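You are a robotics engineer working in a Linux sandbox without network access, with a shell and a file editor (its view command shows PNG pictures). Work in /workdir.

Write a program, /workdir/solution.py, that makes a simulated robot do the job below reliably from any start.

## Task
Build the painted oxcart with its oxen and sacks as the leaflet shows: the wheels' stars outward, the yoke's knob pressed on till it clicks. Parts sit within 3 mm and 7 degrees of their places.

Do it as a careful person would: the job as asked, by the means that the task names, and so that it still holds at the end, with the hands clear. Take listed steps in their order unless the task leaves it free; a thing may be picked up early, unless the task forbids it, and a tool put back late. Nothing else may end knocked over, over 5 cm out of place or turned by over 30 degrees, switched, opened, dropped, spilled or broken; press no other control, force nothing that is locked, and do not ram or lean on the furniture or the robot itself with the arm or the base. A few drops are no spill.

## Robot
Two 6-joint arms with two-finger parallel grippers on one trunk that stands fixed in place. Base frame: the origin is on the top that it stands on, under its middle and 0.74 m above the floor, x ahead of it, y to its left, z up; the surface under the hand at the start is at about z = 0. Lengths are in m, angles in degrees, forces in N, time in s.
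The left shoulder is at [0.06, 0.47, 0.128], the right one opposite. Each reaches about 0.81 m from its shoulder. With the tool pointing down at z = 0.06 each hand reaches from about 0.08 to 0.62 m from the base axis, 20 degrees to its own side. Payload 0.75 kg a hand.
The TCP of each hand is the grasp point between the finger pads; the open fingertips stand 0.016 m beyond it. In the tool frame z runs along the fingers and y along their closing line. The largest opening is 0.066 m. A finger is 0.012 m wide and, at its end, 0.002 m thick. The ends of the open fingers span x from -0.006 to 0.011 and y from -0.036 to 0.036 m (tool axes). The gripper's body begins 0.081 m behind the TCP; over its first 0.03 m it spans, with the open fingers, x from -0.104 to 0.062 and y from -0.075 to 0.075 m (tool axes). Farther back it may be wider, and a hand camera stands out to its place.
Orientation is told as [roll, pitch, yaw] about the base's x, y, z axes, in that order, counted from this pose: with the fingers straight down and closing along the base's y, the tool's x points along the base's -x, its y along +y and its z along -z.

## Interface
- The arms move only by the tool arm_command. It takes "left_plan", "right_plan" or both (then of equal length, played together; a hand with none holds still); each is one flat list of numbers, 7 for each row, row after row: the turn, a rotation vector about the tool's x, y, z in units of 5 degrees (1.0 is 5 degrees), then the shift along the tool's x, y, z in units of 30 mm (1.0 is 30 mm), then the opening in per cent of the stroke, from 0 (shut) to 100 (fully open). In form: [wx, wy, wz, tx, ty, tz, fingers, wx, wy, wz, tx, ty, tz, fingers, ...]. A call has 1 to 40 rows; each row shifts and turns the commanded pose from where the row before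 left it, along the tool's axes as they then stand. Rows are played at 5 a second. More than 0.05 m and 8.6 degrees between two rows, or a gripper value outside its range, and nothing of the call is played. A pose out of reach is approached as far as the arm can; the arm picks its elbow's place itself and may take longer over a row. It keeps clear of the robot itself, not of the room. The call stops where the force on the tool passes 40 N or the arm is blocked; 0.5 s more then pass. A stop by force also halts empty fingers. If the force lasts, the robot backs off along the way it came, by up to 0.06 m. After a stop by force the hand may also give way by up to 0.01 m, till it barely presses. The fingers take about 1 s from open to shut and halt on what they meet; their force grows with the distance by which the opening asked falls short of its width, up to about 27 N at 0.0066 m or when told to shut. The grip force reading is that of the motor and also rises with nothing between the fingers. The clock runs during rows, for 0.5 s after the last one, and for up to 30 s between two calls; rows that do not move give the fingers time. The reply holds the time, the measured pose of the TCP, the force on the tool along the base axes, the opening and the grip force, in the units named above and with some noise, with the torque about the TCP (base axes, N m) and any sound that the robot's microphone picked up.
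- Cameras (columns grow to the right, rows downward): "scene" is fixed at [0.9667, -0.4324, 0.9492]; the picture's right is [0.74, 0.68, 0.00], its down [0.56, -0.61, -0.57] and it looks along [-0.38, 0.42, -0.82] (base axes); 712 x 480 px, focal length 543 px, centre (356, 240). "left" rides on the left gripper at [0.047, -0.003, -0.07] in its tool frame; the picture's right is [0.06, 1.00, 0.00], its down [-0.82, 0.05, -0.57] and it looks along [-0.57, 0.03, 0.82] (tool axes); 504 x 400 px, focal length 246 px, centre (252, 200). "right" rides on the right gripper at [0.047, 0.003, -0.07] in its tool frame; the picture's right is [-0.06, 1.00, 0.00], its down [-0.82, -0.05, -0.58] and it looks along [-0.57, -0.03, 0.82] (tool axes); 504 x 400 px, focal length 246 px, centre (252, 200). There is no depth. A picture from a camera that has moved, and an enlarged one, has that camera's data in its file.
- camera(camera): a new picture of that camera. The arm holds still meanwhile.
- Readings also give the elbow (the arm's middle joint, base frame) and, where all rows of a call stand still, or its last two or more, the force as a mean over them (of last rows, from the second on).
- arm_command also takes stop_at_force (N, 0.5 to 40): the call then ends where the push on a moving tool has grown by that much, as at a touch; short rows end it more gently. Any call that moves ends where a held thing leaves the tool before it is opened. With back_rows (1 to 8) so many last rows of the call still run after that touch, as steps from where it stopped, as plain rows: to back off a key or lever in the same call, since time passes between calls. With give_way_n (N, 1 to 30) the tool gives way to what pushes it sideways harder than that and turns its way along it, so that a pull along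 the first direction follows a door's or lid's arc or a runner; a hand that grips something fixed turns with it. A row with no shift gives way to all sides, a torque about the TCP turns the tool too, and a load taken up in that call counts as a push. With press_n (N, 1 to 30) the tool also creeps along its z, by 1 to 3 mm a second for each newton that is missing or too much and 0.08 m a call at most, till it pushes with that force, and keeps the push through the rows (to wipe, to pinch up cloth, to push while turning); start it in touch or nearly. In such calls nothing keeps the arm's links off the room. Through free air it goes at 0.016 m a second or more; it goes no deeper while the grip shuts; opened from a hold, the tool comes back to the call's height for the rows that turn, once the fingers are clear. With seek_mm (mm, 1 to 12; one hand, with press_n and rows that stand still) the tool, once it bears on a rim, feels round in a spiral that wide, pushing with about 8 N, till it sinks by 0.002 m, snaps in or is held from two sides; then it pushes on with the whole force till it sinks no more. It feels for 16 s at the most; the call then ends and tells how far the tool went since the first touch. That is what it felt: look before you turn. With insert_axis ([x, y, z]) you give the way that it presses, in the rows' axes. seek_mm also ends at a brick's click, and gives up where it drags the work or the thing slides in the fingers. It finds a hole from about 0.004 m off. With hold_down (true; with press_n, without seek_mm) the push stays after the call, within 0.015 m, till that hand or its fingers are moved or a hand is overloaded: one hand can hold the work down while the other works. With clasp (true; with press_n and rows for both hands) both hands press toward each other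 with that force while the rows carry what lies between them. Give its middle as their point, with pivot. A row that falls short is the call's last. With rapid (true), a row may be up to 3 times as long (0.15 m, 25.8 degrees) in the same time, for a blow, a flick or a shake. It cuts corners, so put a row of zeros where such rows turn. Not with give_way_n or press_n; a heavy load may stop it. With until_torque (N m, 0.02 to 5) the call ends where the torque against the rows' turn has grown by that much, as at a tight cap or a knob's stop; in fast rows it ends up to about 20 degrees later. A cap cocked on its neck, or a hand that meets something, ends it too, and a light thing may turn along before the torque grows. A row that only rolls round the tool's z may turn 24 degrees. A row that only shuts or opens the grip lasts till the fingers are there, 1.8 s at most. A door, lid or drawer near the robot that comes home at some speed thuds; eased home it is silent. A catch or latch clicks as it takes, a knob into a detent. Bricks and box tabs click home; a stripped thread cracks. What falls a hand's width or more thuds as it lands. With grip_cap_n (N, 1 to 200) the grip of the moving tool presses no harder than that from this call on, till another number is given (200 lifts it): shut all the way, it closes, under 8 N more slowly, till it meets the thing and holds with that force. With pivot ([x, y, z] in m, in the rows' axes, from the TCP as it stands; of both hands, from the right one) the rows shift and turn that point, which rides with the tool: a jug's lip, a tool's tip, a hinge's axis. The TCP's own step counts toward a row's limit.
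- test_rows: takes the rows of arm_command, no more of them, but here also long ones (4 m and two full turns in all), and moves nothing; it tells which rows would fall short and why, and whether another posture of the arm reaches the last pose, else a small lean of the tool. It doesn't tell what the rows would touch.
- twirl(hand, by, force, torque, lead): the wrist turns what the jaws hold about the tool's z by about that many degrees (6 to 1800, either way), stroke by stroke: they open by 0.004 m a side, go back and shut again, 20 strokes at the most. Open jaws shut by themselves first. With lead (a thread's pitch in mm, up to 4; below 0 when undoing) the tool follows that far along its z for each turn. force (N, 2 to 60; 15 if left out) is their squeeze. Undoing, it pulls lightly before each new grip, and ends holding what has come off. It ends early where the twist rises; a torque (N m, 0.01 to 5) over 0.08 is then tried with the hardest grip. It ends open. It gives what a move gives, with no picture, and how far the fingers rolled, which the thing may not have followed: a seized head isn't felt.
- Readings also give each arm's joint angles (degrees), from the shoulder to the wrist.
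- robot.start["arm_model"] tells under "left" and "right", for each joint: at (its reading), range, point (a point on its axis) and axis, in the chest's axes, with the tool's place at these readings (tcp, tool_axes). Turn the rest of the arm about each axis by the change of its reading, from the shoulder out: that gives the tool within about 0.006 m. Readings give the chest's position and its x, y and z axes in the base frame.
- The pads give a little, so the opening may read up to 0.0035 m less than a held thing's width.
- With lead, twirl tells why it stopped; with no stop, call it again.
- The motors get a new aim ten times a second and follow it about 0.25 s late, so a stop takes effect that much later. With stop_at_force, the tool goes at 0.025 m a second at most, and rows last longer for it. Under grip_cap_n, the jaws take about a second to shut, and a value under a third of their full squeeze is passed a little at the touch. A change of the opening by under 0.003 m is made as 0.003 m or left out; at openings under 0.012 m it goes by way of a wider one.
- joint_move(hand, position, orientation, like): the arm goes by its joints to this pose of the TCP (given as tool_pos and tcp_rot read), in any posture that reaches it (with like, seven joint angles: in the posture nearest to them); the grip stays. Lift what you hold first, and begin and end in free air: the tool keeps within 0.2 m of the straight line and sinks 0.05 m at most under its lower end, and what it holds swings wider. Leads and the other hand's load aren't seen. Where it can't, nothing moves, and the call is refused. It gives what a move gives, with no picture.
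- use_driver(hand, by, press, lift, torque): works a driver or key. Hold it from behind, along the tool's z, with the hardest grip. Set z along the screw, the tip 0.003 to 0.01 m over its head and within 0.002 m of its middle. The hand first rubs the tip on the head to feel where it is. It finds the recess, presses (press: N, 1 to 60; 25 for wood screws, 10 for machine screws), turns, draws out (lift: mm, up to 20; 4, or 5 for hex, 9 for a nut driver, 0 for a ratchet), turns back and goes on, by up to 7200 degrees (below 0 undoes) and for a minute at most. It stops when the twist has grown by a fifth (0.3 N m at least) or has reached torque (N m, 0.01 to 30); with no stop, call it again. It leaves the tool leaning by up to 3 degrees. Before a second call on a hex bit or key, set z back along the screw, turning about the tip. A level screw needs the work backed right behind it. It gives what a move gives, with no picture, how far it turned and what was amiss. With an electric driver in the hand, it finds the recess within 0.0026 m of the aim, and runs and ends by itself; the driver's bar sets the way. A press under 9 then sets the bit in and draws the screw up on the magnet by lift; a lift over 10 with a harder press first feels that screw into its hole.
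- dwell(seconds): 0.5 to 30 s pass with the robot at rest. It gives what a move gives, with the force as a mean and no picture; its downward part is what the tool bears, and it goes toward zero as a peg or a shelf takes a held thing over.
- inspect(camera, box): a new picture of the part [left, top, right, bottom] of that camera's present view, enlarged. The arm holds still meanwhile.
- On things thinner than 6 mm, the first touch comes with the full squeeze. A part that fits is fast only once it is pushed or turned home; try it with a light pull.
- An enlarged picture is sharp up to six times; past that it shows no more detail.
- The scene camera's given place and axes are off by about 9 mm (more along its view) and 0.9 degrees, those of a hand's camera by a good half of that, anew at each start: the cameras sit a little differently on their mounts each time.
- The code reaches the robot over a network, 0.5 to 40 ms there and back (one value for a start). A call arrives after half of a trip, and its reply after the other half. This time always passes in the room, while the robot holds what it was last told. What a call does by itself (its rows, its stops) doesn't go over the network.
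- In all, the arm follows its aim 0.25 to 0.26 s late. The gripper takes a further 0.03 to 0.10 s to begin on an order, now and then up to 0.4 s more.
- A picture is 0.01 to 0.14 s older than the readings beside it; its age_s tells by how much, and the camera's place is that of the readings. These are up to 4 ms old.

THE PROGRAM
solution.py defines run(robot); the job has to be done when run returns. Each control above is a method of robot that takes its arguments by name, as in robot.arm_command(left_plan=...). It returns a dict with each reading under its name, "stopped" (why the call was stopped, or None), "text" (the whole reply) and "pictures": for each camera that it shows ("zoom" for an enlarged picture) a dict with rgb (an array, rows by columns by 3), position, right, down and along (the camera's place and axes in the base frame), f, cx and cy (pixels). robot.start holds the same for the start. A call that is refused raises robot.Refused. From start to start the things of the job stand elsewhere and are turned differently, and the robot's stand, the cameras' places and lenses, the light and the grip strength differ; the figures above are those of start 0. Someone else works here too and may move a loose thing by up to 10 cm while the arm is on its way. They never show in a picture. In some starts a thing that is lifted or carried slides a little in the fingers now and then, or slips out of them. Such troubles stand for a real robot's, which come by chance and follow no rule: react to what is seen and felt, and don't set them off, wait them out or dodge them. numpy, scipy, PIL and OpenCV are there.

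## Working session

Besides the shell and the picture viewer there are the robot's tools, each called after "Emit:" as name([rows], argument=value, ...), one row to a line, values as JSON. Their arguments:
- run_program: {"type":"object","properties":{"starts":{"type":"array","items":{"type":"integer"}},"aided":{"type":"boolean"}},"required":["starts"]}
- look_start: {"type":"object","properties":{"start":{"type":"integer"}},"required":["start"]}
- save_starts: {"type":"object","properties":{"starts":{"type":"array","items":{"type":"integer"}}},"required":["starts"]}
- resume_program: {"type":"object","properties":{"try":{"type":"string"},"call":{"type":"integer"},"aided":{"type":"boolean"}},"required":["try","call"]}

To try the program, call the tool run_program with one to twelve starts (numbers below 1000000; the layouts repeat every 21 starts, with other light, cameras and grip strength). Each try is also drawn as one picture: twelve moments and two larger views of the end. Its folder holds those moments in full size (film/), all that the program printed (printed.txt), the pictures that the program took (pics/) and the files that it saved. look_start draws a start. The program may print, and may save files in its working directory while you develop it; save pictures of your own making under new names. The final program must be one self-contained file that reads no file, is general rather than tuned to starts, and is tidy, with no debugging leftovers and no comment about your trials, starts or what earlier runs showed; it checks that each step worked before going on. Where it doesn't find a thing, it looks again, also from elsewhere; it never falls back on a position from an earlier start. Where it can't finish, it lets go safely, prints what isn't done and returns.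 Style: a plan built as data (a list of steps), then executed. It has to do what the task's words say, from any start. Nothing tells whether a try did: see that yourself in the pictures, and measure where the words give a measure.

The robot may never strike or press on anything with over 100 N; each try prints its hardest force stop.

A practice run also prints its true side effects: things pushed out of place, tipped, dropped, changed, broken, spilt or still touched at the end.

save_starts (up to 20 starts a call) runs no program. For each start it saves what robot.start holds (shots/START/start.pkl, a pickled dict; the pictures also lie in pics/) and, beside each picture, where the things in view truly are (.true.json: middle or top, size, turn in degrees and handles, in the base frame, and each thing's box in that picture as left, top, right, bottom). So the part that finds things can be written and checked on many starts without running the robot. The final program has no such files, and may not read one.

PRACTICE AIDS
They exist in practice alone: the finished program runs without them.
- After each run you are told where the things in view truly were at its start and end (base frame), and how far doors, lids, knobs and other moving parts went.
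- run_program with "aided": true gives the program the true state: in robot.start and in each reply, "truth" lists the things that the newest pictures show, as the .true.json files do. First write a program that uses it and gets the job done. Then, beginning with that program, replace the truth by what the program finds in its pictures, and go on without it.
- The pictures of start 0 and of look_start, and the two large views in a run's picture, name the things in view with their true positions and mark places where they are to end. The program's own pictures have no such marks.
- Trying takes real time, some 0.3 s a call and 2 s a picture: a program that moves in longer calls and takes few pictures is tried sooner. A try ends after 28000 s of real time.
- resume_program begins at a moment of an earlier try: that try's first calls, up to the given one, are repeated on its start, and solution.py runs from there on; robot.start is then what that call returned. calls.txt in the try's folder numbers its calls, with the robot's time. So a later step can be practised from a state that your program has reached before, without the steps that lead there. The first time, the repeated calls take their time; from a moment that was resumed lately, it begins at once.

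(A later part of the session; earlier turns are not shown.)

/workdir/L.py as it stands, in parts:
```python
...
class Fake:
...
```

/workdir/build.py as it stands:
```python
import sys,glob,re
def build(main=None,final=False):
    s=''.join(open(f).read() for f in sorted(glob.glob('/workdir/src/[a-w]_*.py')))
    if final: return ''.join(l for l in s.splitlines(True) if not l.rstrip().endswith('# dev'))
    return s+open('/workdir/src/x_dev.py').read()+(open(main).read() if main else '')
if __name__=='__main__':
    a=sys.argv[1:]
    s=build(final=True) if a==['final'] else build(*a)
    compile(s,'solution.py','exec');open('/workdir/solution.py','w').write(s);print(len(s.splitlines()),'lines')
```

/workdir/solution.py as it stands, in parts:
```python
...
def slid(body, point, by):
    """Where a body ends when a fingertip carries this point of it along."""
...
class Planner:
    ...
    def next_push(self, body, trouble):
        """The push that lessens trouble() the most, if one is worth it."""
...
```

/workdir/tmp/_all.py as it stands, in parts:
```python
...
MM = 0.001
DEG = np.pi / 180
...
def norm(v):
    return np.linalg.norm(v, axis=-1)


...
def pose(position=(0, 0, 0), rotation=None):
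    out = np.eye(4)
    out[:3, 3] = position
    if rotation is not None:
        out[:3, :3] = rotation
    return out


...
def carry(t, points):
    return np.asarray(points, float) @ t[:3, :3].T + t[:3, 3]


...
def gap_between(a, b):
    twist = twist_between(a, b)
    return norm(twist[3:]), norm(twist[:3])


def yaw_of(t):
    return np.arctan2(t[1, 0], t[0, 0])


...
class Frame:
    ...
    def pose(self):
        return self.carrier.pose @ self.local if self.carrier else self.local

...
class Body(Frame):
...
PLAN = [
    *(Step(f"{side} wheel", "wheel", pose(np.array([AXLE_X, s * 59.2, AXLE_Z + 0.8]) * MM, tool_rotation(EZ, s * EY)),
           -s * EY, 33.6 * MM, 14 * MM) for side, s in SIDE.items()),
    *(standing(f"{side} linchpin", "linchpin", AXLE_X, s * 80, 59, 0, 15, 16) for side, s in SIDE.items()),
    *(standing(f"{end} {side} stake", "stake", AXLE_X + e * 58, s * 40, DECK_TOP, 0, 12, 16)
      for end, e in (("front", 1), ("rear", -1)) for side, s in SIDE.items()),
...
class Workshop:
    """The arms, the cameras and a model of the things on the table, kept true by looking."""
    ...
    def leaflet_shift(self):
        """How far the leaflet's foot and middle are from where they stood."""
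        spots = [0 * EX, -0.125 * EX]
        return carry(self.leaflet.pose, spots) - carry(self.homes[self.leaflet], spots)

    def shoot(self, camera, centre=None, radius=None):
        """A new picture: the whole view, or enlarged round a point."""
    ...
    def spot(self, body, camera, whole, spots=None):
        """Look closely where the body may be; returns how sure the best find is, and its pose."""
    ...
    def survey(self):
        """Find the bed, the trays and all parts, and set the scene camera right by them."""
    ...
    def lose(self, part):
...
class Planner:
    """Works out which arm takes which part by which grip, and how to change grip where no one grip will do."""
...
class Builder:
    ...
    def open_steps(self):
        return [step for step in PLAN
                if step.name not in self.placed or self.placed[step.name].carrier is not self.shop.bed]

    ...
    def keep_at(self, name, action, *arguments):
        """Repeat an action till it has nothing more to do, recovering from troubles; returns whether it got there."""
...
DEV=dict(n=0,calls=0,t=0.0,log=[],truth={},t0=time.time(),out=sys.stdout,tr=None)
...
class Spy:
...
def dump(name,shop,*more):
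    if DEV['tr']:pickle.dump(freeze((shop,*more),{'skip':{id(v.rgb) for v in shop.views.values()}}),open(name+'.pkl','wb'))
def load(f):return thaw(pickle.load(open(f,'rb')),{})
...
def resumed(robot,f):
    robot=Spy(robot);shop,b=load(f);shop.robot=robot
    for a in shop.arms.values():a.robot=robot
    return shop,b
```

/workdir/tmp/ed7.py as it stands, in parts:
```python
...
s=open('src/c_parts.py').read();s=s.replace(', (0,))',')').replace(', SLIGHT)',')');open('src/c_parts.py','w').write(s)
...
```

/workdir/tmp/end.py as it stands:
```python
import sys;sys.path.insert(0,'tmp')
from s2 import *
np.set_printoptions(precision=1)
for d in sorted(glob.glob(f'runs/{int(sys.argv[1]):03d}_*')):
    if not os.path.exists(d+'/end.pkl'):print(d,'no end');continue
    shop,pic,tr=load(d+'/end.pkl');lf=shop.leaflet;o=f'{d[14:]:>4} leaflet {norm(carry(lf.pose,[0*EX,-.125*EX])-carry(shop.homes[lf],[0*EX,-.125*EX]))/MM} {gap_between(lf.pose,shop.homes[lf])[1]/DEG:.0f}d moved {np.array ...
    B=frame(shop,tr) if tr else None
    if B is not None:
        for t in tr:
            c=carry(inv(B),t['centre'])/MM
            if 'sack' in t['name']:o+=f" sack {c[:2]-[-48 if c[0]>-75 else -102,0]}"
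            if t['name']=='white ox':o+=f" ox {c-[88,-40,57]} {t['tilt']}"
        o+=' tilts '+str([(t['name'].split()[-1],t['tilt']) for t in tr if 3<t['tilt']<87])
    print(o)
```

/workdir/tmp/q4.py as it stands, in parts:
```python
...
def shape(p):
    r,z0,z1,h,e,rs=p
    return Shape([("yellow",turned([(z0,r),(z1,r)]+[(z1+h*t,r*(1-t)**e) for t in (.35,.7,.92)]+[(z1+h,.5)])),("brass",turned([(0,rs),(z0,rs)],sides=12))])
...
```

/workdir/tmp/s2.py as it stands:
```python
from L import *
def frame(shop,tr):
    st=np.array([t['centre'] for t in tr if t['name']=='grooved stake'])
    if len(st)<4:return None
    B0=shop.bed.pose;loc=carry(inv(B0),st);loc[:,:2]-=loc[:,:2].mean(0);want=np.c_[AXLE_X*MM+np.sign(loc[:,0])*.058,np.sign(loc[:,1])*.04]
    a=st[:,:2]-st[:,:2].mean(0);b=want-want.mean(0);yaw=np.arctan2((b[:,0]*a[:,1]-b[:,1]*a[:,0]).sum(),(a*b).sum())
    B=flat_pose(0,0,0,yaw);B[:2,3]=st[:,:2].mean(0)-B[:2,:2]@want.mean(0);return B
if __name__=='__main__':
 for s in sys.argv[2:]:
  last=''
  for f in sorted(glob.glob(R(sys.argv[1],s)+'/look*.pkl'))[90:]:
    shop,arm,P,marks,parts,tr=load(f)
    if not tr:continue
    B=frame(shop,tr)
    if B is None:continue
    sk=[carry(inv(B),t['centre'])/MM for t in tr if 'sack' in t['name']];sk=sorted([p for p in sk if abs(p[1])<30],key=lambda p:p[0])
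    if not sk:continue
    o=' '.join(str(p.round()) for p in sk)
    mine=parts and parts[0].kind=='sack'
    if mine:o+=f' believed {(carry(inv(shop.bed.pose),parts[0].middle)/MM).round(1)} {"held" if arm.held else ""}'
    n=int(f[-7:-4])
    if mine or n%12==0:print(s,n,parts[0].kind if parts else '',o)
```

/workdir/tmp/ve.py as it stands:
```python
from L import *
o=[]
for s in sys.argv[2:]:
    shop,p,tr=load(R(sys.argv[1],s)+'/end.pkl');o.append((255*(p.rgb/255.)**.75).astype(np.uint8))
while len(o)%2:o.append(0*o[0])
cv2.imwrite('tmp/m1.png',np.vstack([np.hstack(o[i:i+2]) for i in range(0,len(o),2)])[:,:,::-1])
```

```bash
cd /workdir; ./T 47 127 128 130 132 134 136 141 143 144 | cut -c1-200 | grep -E "==|TROUBLE|lost|HEARD st" ; ./py tmp/end.py 47 2>&1 | cut -c1-200; cat tmp/chk.py
```

```text
== 047_start127 <pleaflet> <pleaflet> <188 L20 ! blocked> <pbed> <pbed>
== 047_start128 <pleaflet> <pbed>
1589 L152 PUT knob STOP knob L 6.89: 0.2 => 1d 1.8 1.4 -1.9 <1620 L156 ! lost knob>
== 047_start130 <88 L11 ! lost linchpin> <pleaflet> <pleaflet> <187 L22 ! blocked> <pbed> <pbed>
== 047_start132 <pleaflet> <148 L18 ! blocked> <pbed> <pbed>
1558 L155 GET white ox STOP white ox L 14.41: <1563 L156 ! lost white ox> <1563 L156 TROUBLE the white ox isn't where it should be>
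== 047_start134 <pleaflet> <pleaflet> <pbed> <229 L23 ! blocked>
== 047_start136 <pleaflet> <pleaflet> <pbed>
== 047_start141 <103 L15 ! lost sack> <pleaflet> <pbed>
== 047_start143 <121 L17 ! lost linchpin> <pleaflet> <pbed>
1552 L147 GET black ox L 1.32: <1557 L148 ! lost black ox> <1557 L148 TROUBLE the black ox isn't where it should be>
== 047_start144 <pleaflet> <197 L22 ! blocked> <pleaflet> <pleaflet> <pbed> <pbed> <pbed>
1668 L165 PUT black ox L 0.97: -0.8 <1700 L169 ! lost black ox> <1700 L169 TROUBLE the black ox isn't where it should be>
 126 leaflet [28.6 28.5] 3d moved [48.5  0.3  1.3] sack [ 0.  -0.7] ox [0.2 1.5 0. ] 0 sack [1.  0.7] tilts [('linchpin', 4)]
 127 leaflet [23.8 23.1] 4d moved [110.8   1.6   0.4] sack [ 1.  -0.4] ox [-0.8 -0.3  0. ] 0 sack [ 0.9 -0.7] tilts [('linchpin', 4), ('linchpin', 4)]
 128 leaflet [30.2 30. ] 3d moved [46.4  0.4  0.4] sack [-0.3  0.9] ox [ 0.5 -0.5  0. ] 0 sack [ 0.4 -0.4] tilts [('linchpin', 4), ('linchpin', 4)]
 130 leaflet [18.7 18.7] 0d moved [80.   1.6  1. ] sack [1.1 0.1] ox [-0.1  0.3  0. ] 0 sack [-0.1 -0.5] tilts [('linchpin', 4), ('linchpin', 4)]
 132 leaflet [25.2 25.2] 3d moved [80.2  1.1  0.1] sack [0.  1.1] ox [-0.1  0.4  0. ] 0 sack [-0.7  0.3] tilts [('linchpin', 4), ('linchpin', 4)]
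 134 leaflet [11.3 11.8] 1d moved [53.1  0.8  0.6] sack [-0.1 -0.9] ox [-0.2  0.3  0. ] 0 sack [ 0.3 -0.6] tilts [('linchpin', 5), ('linchpin', 5)]
 135 leaflet [49.8 49.5] 2d moved [56.1  0.4  1.1] sack [-1.7  2. ] ox [-0.1  0.9  0. ] 0 sack [-0.7  1. ] tilts [('linchpin', 5), ('linchpin', 4)]
 136 leaflet [34.4 34.4] 2d moved [70.1  0.5  0.2] sack [-0.1 -0.9] ox [0.3 0.  0. ] 0 sack [ 1.4 -0.9] tilts [('linchpin', 4), ('linchpin', 4)]
 138 leaflet [78.8 83. ] 2d moved [102.1   0.1   0.5] sack [-1.  -1.5] ox [ -5.7 -55.6 -28. ] 112 sack [-1.9 -0.3] tilts [('linchpin', 4), ('linchpin', 4)]
 141 leaflet [32.7 32.7] 0d moved [69.1  0.5  0.6] sack [ 0.2 -0.2] ox [-0.9 -0.3  0. ] 0 sack [1.3 0.3] tilts [('linchpin', 5), ('linchpin', 4)]
 143 leaflet [30.2 29.7] 3d moved [70.1  0.5  0.6] sack [ 1.3 -0.3] ox [-0.3  0.1  0. ] 0 sack [-0.2 -0.6] tilts [('linchpin', 4), ('linchpin', 5)]
 144 leaflet [22.7 19.4] 3d moved [95.1  1.3  0.2] sack [-0.5  1.3] ox [-0.8 -0.5  0. ] 0 sack [-0.5 -0.8] tilts [('linchpin', 4)]
from L import *
import glob,re
K={'oxcart wheel':'wheel','linchpin':'linchpin','grooved stake':'stake','cart side':'side','cart gate':'gate','toy coffee sack':'sack','white ox':'white ox','black ox':'black ox','ox yoke':'yoke'}
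for d in sorted(glob.glob(f'runs/{sys.argv[1]}_start*'),key=lambda s:int(s.split('start')[1])):
    shop,pic,truth=load(d+'/state.pkl');o='';P=[]
    for t in truth:
        k=K.get(t['name'])
        if not k:continue
        c=[b.middle for b in shop.things if b.kind==k]
        if not c:o+=f' {k}:none';continue
        P.append((k,min(c,key=lambda m:norm(m-t['centre'])),np.array(t['centre'])))
    A,Bb=np.array([p[1] for p in P]),np.array([p[2] for p in P]);g=norm(A-Bb)<.045
    Rr=Rotation.align_vectors(Bb[g]-Bb[g].mean(0),A[g]-A[g].mean(0))[0]
    E=norm(Rr.apply(A-A[g].mean(0))+Bb[g].mean(0)-Bb)/MM
    o+=''.join(f' {p[0]}:{e:.0f}' for p,e in zip(P,E) if e>3.5)
    txt=open(d+'/out.txt').read()
    print(d.split('_')[1],o,'| lying',[b.kind for b in shop.loose_parts() if b.kind in LOOSE_KINDS and b.pose[2,2]<.9],'lost',re.findall(r'! lost (.*)',txt))
```

```bash
cd /workdir; ls shots | wc -l; cat > tmp/t24.py <<'E'
import L
from L import *
keep=L.unlike_felt
for n in sys.argv[1:]:
    f=Fake(n);shop=Workshop(f)
    try:shop.survey()
    except Exception as e:print(n,'survey',e);continue
    tr=json.load(open(glob.glob(f'shots/{n}/pics/*scene*.true.json')[0]));tr=tr if isinstance(tr,list) else tr['things']
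    c=[t['centre'] for t in tr if t['name']=='white ox'];o=[]
    for L.unlike_felt in (lambda a,b:1,keep):
        ox=Body('white ox',pose());q,pl=shop.spot(ox,'scene',shop.shoot('scene'))
        o.append('%.2f %s %d'%(q,round(norm(carry(pl,ox.shape.middle)-c[0])/MM) if c else '?',yaw_of(pl)/DEG))
    print(n,*o,sep=' | ',flush=True)
E
(./py tmp/t24.py 0 1 2 3 4 5 6 7 8 9 > tmp/o1.txt 2>&1 & ./py tmp/t24.py 10 11 12 13 14 15 16 17 18 19 20 > tmp/o2.txt 2>&1; wait; cat tmp/o1.txt tmp/o2.txt | grep -v "^\[" | tail -30)
```

```text
20
0 | 0.75 5 -89 | 0.78 5 -89
1 | 0.75 11 -146 | 0.80 11 -146
2 | 0.18 620 -172 | 0.67 9 86
3 | 0.90 20 141 | 0.90 20 141
4 | 0.84 8 100 | 0.84 8 100
5 | 0.80 12 112 | 0.80 12 112
6 | 0.28 618 1 | 0.60 14 50
7 | 0.76 6 104 | 0.81 6 105
8 | 0.68 5 -58 | 0.83 5 -58
9 | 0.24 45 72 | 0.78 9 -106
10 | 0.83 23 136 | 0.83 23 136
11 | 0.83 16 87 | 0.83 16 87
12 | 0.80 7 -99 | 0.80 7 -99
13 | 0.84 18 -177 | 0.84 18 -177
14 | 0.88 10 -169 | 0.88 10 -169
15 | 0.20 494 -172 | 0.70 12 -50
16 | 0.55 9 170 | 0.63 9 171
17 | 0.72 5 43 | 0.78 5 43
18 | 0.72 20 -153 | 0.82 20 -153
19 | 0.82 5 -99 | 0.82 5 -99
Traceback (most recent call last):
  File "/workdir/tmp/t24.py", line 5, in <module>
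    f=Fake(n);shop=Workshop(f)
  File "/workdir/L.py", line 18, in __init__
    def __init__(s,n):s.start=pickle.load(open(f'/workdir/shots/{n}/start.pkl','rb'))
                                          ~~~~^^^^^^^^^^^^^^^^^^^^^^^^^^^^^^^^^^^^^^
FileNotFoundError: [Errno 2] No such file or directory: '/workdir/shots/20/start.pkl'
```

```bash
cd /workdir; cat > tmp/r9.py <<'E'
def run(robot):
    import traceback
    robot=Spy(robot);shop,arm,P,marks,parts,tr=load('/workdir/runs/047_start138/look178.pkl');shop.robot=robot
    for a in shop.arms.values():a.robot=robot
    b=object.__new__(Builder);b.shop=shop;b.planner=Planner(shop);b.arms=list(shop.arms.values());b.pushes=Counter();b.meant=[]
    b.placed={s.name:t for s in PLAN for t in shop.things if t.carrier is shop.bed and t.kind==s.kind and gap_between(t.local,s.place)[0]<.01}
    shop.lose(parts[0]);b.troubled=True;DEV['troubles']=12
    try:b.build();print([s.name for s in b.open_steps()])
    except Exception:print(traceback.format_exc()[-600:])
E
python3 build.py tmp/r9.py
```

```text
2601 lines
```

Emit:
resume_program(try="047_start138", call=1775, aided=true)

```text
start 138: the program ran to its end; ended at 2138 s after 397 calls; force stops 0; side effects: none; picture: runs/048_start138/film.png
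truly, at the start (base frame, m): oxcart bed middle [0.498, 0.082, 0.056], turned 92.0 degrees; oxcart wheel middle [0.391, -0.352, 0.061], turned -95.0 degrees; linchpin middle [0.496, -0.356, 0.027], turned 86.0 degrees; grooved stake middle [0.501, -0.296, 0.045], turned 86.0 degrees; grooved stake middle [0.505, -0.237, 0.045], turned 86.0 degrees; cart side middle [0.397, -0.279, 0.034], turned 176.0 degrees; cart gate middle [0.364, -0.176, 0.04], turned 86.0 degrees; toy coffee sack middle [0.445, -0.202, 0.044], turned 72.0 degrees; white ox middle [0.583, -0.137, 0.05], turned -9.0 degrees; oxcart wheel middle [0.387, 0.455, 0.061], turned -76.0 degrees; linchpin middle [0.585, 0.499, 0.025], turned -118.0 degrees; grooved stake middle [0.504, 0.419, 0.045], turned 104.0 degrees; grooved stake middle [0.518, 0.361, 0.045], turned 104.0 degrees; cart side middle [0.404, 0.384, 0.034], turned -166.0 degrees; cart gate middle [0.389, 0.277, 0.04], turned 104.0 degrees; toy coffee sack middle [0.532, 0.192, 0.025], turned -56.0 degrees
truly, at the end (base frame, m): oxcart bed middle [0.413, 0.028, 0.056], turned 85.0 degrees; oxcart wheel middle [0.333, -0.029, 0.068], turned 175.0 degrees; linchpin middle [0.331, -0.045, 0.074], turned -162.0 degrees; grooved stake middle [0.393, -0.01, 0.112], turned 175.0 degrees; grooved stake middle [0.277, 0.0, 0.112], turned 174.0 degrees; cart side middle [0.335, -0.004, 0.116], turned -5.0 degrees; cart gate middle [0.28, 0.04, 0.122], turned 86.0 degrees; toy coffee sack middle [0.311, 0.036, 0.126], turned 75.0 degrees; white ox middle [0.497, -0.019, 0.057], turned 85.0 degrees; oxcart wheel middle [0.344, 0.098, 0.069], turned -5.0 degrees; linchpin middle [0.345, 0.114, 0.074], turned 158.0 degrees; grooved stake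 middle [0.4, 0.07, 0.112], turned 85.0 degrees; grooved stake middle [0.284, 0.08, 0.112], turned -6.0 degrees; cart side middle [0.342, 0.074, 0.116], turned 175.0 degrees; cart gate middle [0.396, 0.03, 0.122], turned 85.0 degrees; toy coffee sack middle [0.364, 0.033, 0.126], turned -66.0 degrees
[]
```

```bash
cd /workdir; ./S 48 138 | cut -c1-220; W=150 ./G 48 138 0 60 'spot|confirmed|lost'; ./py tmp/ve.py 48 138
```

```text
[0 0] ! lost white ox
[9 1697] confirmed white ox [-93.25 0.05 -99.05 0.06 77.65 0.6 ]Traceback (most recent call last):
  File "/workdir/sm.py", line 14, in <module>
    elif x.split()[0] in('TROUBLE','NO','HEARD','end','!'):o+=f" <{c} L{lk} {x[:75]}>"
                                                                        ^^
NameError: name 'lk' is not defined. Did you mean: 'l'?
Traceback (most recent call last):
  File "/workdir/tmp/ve.py", line 4, in <module>
    shop,p,tr=load(R(sys.argv[1],s)+'/end.pkl');o.append((255*(p.rgb/255.)**.75).astype(np.uint8))
              ~~~~^^^^^^^^^^^^^^^^^^^^^^^^^^^^^
  File "/workdir/tmp/_all.py", line 2584, in load
    def load(f):return thaw(pickle.load(open(f,'rb')),{})
                                        ~~~~^^^^^^^^
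FileNotFoundError: [Errno 2] No such file or directory: '/workdir/runs/048_start138/end.pkl'
```

View /workdir/tmp/m1.png

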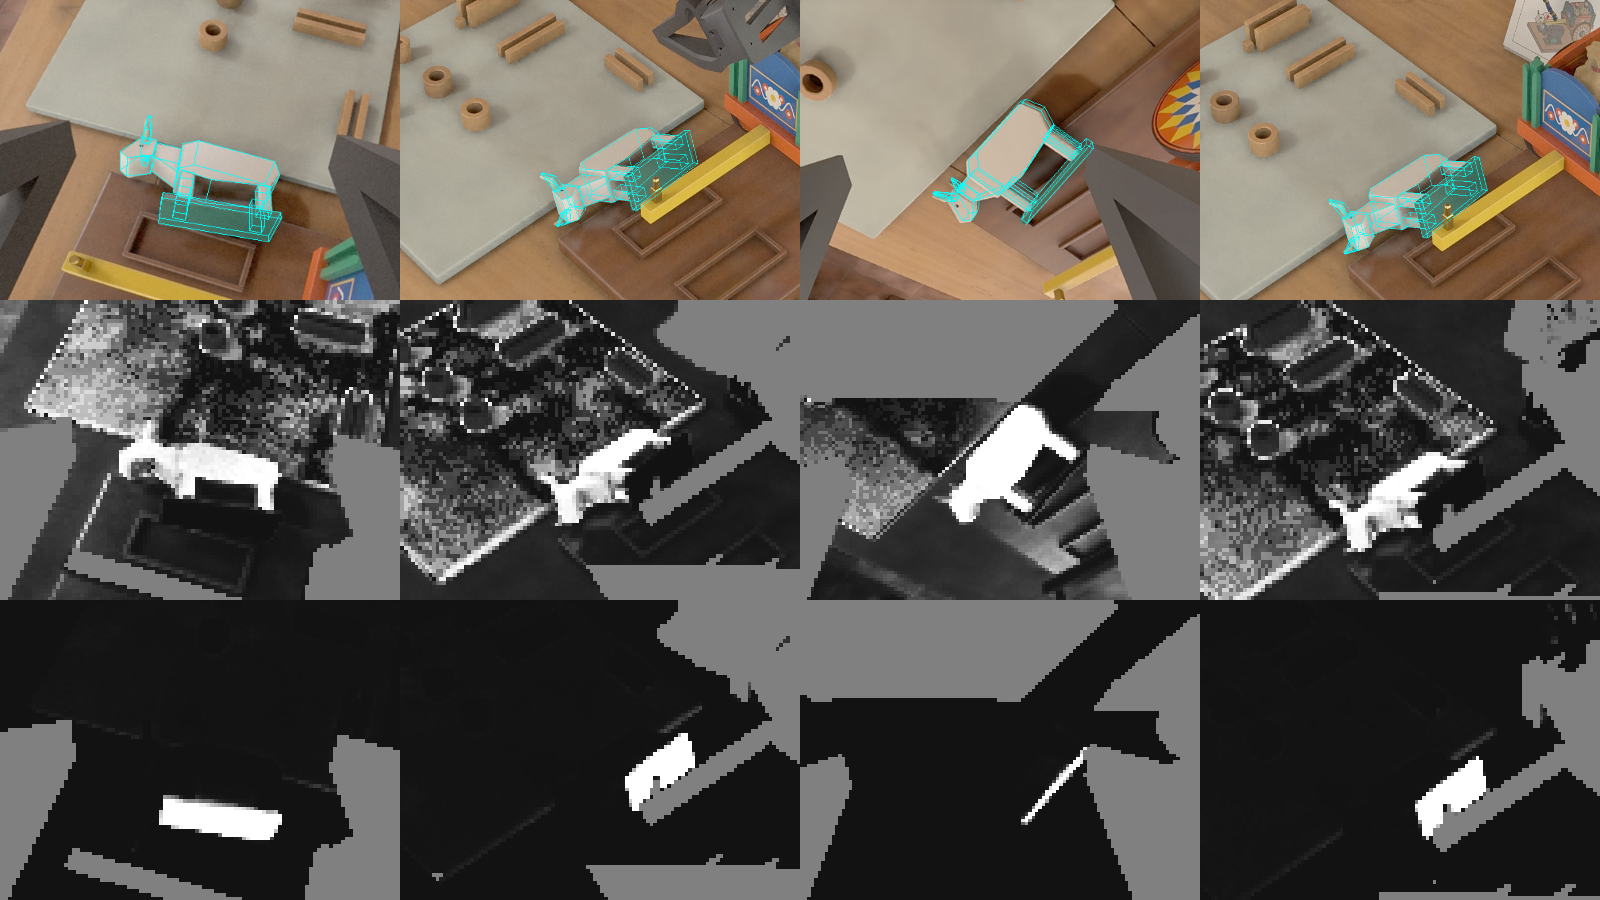

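```bash
cd /workdir; W=110 ./G 48 138 0 600 'STEP|left at|TROUBLE|HEARD|sack \['; cat > tmp/r10.py <<'E'
def run(robot):
    import traceback
    shop,b=resumed(robot,'/workdir/runs/047_start135/at1816.pkl');b.meant=[];DEV['troubles']=12
    try:
        b.build();print([s.name for s in b.open_steps()])
        dump('atend',shop,b)
        b.keep_at("leaflet", b.put_leaflet_back);b.keep_at("standing back", b.stand_back);print(shop.leaflet_shift())
    except Exception:print(traceback.format_exc()[-600:])
E
python3 build.py tmp/r10.py
```

```text
[19 1697] STEP GET white ox HAND R 18.59 z [ 0.53 0.69 -0.49] x [ 0.69 -0.69 -0.23]
[38 1727] STEP PUT white ox HAND R 17.61 z [ 0.32 0.52 -0.79] x [-0.9 0.43 -0.08]
[60 1766] STEP PUT white ox HAND L 12.32 z [-0.3 -0.95 -0.09] x [-0.78 0.2 0.59]
[85 1806] STEP PUT white ox R 1.29 z [ 0.3 0.16 -0.94] x [ 0.95 -0.15 0.28]
[119 1845] left at [-1.27 0.26 -0.13 -0.36 -0.99 -0.44]
[129 1845] STEP GET black ox L 0.94 z [ 0.27 -0.21 -0.94] x [-0.96 0.02 -0.28]
[149 1875] STEP PUT black ox L 0.64 z [ 0.26 -0.22 -0.94] x [-0.96 0.02 -0.27]
[183 1906] left at [-0.05 0.06 -0.24 0.5 -0.09 0.11]
[193 1906] STEP GET yoke R 4.91 z [ 0.06 0.71 -0.7 ] x [0.06 0.7 0.71]
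[214 1935] STEP PUT yoke R 1.25 z [ 0.07 0.7 -0.71] x [0.05 0.71 0.7 ]
[261 1998] left at [-0.17 -0.58 -0.06 -0.22 -0.36 -0.07]
[271 1998] STEP GET knob L 4.58 z [ 0.32 -0.69 -0.65] x [-0.27 0.59 -0.76]
[294 2028] STEP PUT knob L 2.14 z [ 0.32 -0.66 -0.68] x [-0.27 0.63 -0.73]
[336 2069] left at [1.71 0.02 0.2 0.1 0.85 2.12]
[345 2077] STEP PRESS knob left 1.27 535.03 z [ 0.08 -0.93 -0.36]
[370 2107] HEARD None ['heard: snap']
[387 2117] ! sack [-50.01 0.13 92.24]
[392 2127] ! sack [-101.94 -1.07 92.52]
2600 lines
```

Emit:
resume_program(try="047_start135", call=1816, aided=true)

```text
start 135: the program ran to its end; ended at 1995 s after 207 calls; force stops 0; side effects: none; picture: runs/049_start135/film.png
truly, at the start (base frame, m): oxcart bed middle [0.532, -0.032, 0.056], turned 88.0 degrees; oxcart wheel middle [0.437, -0.399, 0.061], turned -95.0 degrees; linchpin middle [0.385, -0.358, 0.025], turned 88.0 degrees; grooved stake middle [0.547, -0.344, 0.045], turned 85.0 degrees; grooved stake middle [0.552, -0.284, 0.045], turned 85.0 degrees; cart side middle [0.443, -0.326, 0.034], turned 175.0 degrees; cart gate middle [0.411, -0.223, 0.04], turned 85.0 degrees; toy coffee sack middle [0.475, -0.246, 0.044], turned 118.0 degrees; white ox middle [0.655, -0.268, 0.05], turned -17.0 degrees; oxcart wheel middle [0.465, 0.409, 0.061], turned -88.0 degrees; linchpin middle [0.636, 0.408, 0.025], turned 84.0 degrees; grooved stake middle [0.57, 0.345, 0.045], turned 90.0 degrees; grooved stake middle [0.57, 0.285, 0.045], turned 90.0 degrees; cart side middle [0.465, 0.335, 0.034], turned -180.0 degrees; cart gate middle [0.425, 0.235, 0.04], turned 90.0 degrees; toy coffee sack middle [0.499, 0.209, 0.044], turned 128.0 degrees
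truly, at the end (base frame, m): oxcart bed middle [0.477, -0.038, 0.056], turned 92.0 degrees; oxcart wheel middle [0.404, -0.105, 0.068], turned -178.0 degrees; linchpin middle [0.405, -0.121, 0.074], turned 14.0 degrees; grooved stake middle [0.461, -0.079, 0.112], turned 92.0 degrees; grooved stake middle [0.346, -0.083, 0.112], turned -178.0 degrees; cart side middle [0.404, -0.08, 0.116], turned -178.0 degrees; cart gate middle [0.46, -0.038, 0.122], turned 92.0 degrees; toy coffee sack middle [0.427, -0.038, 0.126], turned 126.0 degrees; white ox middle [0.566, -0.074, 0.057], turned 92.0 degrees; oxcart wheel middle [0.4, 0.023, 0.068], turned 2.0 degrees; grooved stake middle [0.342, -0.003, 0.112], turned 2.0 degrees; grooved stake middle [0.458, 0.001, 0.112], turned 2.0 degrees; cart side middle [0.4, -0.001, 0.116], turned 2.0 degrees; cart gate middle [0.344, -0.042, 0.122], turned 93.0 degrees; toy coffee sack middle [0.374, -0.041, 0.126], turned 98.0 degrees; black ox middle [0.563, 0.005, 0.057], turned 93.0 degrees
[]
"solution.py", line 2496, in keep_at
    if not action(*arguments):
           ~~~~~~^^^^^^^^^^^^
  File "solution.py", line 2376, in put_leaflet_back
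    return out_of_place() > 44 and self.slide(self.shop.leaflet, out_of_place)
                                   ~~~~~~~~~~^^^^^^^^^^^^^^^^^^^^^^^^^^^^^^^^^
  File "solution.py", line 2308, in slide
    push = self.planner.next_push(body, trouble) if self.pushes[body, len(self.placed)] < 5 else None
                                                    ~~~~~~~~~~~^^^^^^^^^^^^^^^^^^^^^^^^
KeyError: (<<run_path>.Body object at 0x7f4b1759db70>, 18)
```

```bash
cd /workdir; W=110 ./G 49 135 0 600 'STEP|left at|TROUBLE|HEARD|sack \['; grep -n "dict" src/x_dev.py | cut -c1-160; cat > tmp/t25.py <<'E'
from L import *
shop,b=load('runs/049_start135/atend.pkl');print(type(b.pushes));P=b.planner
f=lambda:norm(shop.leaflet_shift()).max()/MM
print(shop.leaflet_shift()/MM)
for i in range(3):
    u=P.next_push(shop.leaflet,f)
    if not u:break
    shop.leaflet.pose=slid(shop.leaflet,u.point,u.by);print(u.arm.hand,u.point/MM,u.by/MM,shop.leaflet_shift()/MM)
E
./py tmp/t25.py; python3 build.py final; awk 'length>120' solution.py; grep -n -i "note(\|dump(\|DEV\|open(\|truth\|show(" solution.py; python3 -m pyflakes solution.py 2>&1 | head; sed -n 1,30p solution.py
```

```text
[5 0] STEP GET yoke R 10.5 z [ 0.17 0.8 -0.57] x [-0.12 -0.56 -0.82]
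[25 1749] STEP PUT yoke R 7.97 z [ 0.12 0.81 -0.57] x [-0.08 -0.57 -0.82]
[82 1823] left at [-0.04 -1.13 -0.35 0.48 -0.74 0.37]
[90 1823] STEP GET knob L 8.58 z [ 0.45 -0.74 -0.5 ] x [-0.26 0.43 -0.87]
[114 1868] STEP PUT knob L 3.89 z [ 0.45 -0.73 -0.52] x [-0.26 0.45 -0.85]
[151 1904] left at [ 0.42 0.3 -0. -0.68 0.17 2.28]
[161 1920] STEP PRESS knob right 1.38 542.47 z [ 0.39 0.85 -0.36]
[179 1946] HEARD None ['heard: snap']
[197 1968] ! sack [-49.44 1.15 92.8 ]
[202 1981] ! sack [-102.98 1.16 91.17]
4:DEV=dict(n=0,calls=0,t=0.0,log=[],truth={},t0=time.time(),out=sys.stdout,tr=None)
38:    if isinstance(o,dict):return {'__d':[(freeze(k,memo),freeze(v,memo)) for k,v in o.items()]}
40:    if type(o).__name__ in globals() and hasattr(o,'__dict__'):
42:            d=memo[id(o)]={'__c':type(o).__name__};d['v']={k:freeze(v,memo) for k,v in o.__dict__.items()}
47:    if not isinstance(o,dict):return o
53:        x=memo[id(o)]=object.__new__(globals()[o['__c']]);x.__dict__.update({k:thaw(v,memo) for k,v in o['v'].items()})
<class 'dict'>
[[-43.33 -70.1   -0.01]
 [-43.13 -76.32   0.06]]
right [-105.  -212.   148.5] [-13.16  73.84  -0.02] [[-46.34  -0.82  -0.02]
 [-46.34  -1.16   0.05]]
2494 lines
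553:    def may_show(self, body):
1481:        return [(picture, body) for picture in pictures for body in bodies if picture.may_show(body)]
python3.13: No module named pyflakes
"""Builds the painted oxcart: finds each part in the pictures, plans a grip, sets the part in and checks it."""
import itertools
from collections import Counter, defaultdict, namedtuple
from functools import lru_cache

import cv2
import numpy as np
from scipy import ndimage
from scipy.spatial import ConvexHull
from scipy.spatial.transform import Rotation

MM = 0.001
DEG = np.pi / 180
EX, EY, EZ = np.eye(3)
BOTH = (-1, 1)
TWIST_UNITS = np.array([DEG] * 3 + [MM] * 3)
SIDE = {"left": 1, "right": -1}
OTHER = {"left": "right", "right": "left"}


# ---------------------------------------------------------------- rigid motions

def unit(v):
    v = np.asarray(v, float)
    return v / np.maximum(np.linalg.norm(v, axis=-1, keepdims=True), 1e-12)


def norm(v):
    return np.linalg.norm(v, axis=-1)
```

```bash
cd /workdir; cat > tmp/names.py <<'E'
import symtable,builtins
src=open('solution.py').read();g={};exec(compile(src,'solution.py','exec'),g)
def walk(t):
    for s in t.get_symbols():
        if s.is_global() and s.is_referenced() and s.get_name() not in g and not hasattr(builtins,s.get_name()):print('undefined',t.get_name(),s.get_name())
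    for c in t.get_children():walk(c)
walk(symtable.symtable(src,'s','exec'));print('checked',callable(g['run']))
E
./py tmp/names.py; cat tmp/e9.py; sed -n '/^class Spy/,/^def /p' src/x_dev.py | cut -c1-170; rm -rf tmp/src_050; cp -r src tmp/src_050; cp solution.py tmp/final_050.py; df -h /workdir | tail -1
```

```text
undefined top a
undefined top b
undefined top hand
undefined top side
undefined top kind
undefined top place
undefined top paint
undefined top points
undefined top name
undefined top pieces
undefined top turn
undefined top s
undefined top y
checked True

_run=run
def run(robot):
    import traceback
    robot=Spy(robot);made=[];init=Builder.__init__
    Builder.__init__=lambda s,r:(made.append(s),init(s,r))[1]
    try:_run(robot)
    except Exception: note('! crash',traceback.format_exc());print(traceback.format_exc()[-300:])
    shop=made[0].shop;dump('end',shop,shop.shoot('scene',shop.bed.middle,.16),DEV['truth']);note('end',time.time()-DEV['t0'])
class Spy:
    def __init__(s,r):
        s.r=r;s.start=r.start;s.Refused=r.Refused;DEV['out']=open('out.txt','w');DEV['tr']=open('trace.txt','w')
    def __getattr__(s,k):
        def f(**a):
            r=getattr(s.r,k)(**a);DEV['calls']+=1;DEV['t']=r.get('t',DEV['t'])
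            if 'heard' in r['text'] and k!='arm_command':note('HEARD',k,r.get('heard'))
            if r.get('truth'):DEV['truth']=r['truth']
            return r
        return f
    def __getstate__(s):return {}
    def __setstate__(s,d):pass
def trace(arm,r):
/dev/vda        252G   42G   40G  52% /
```

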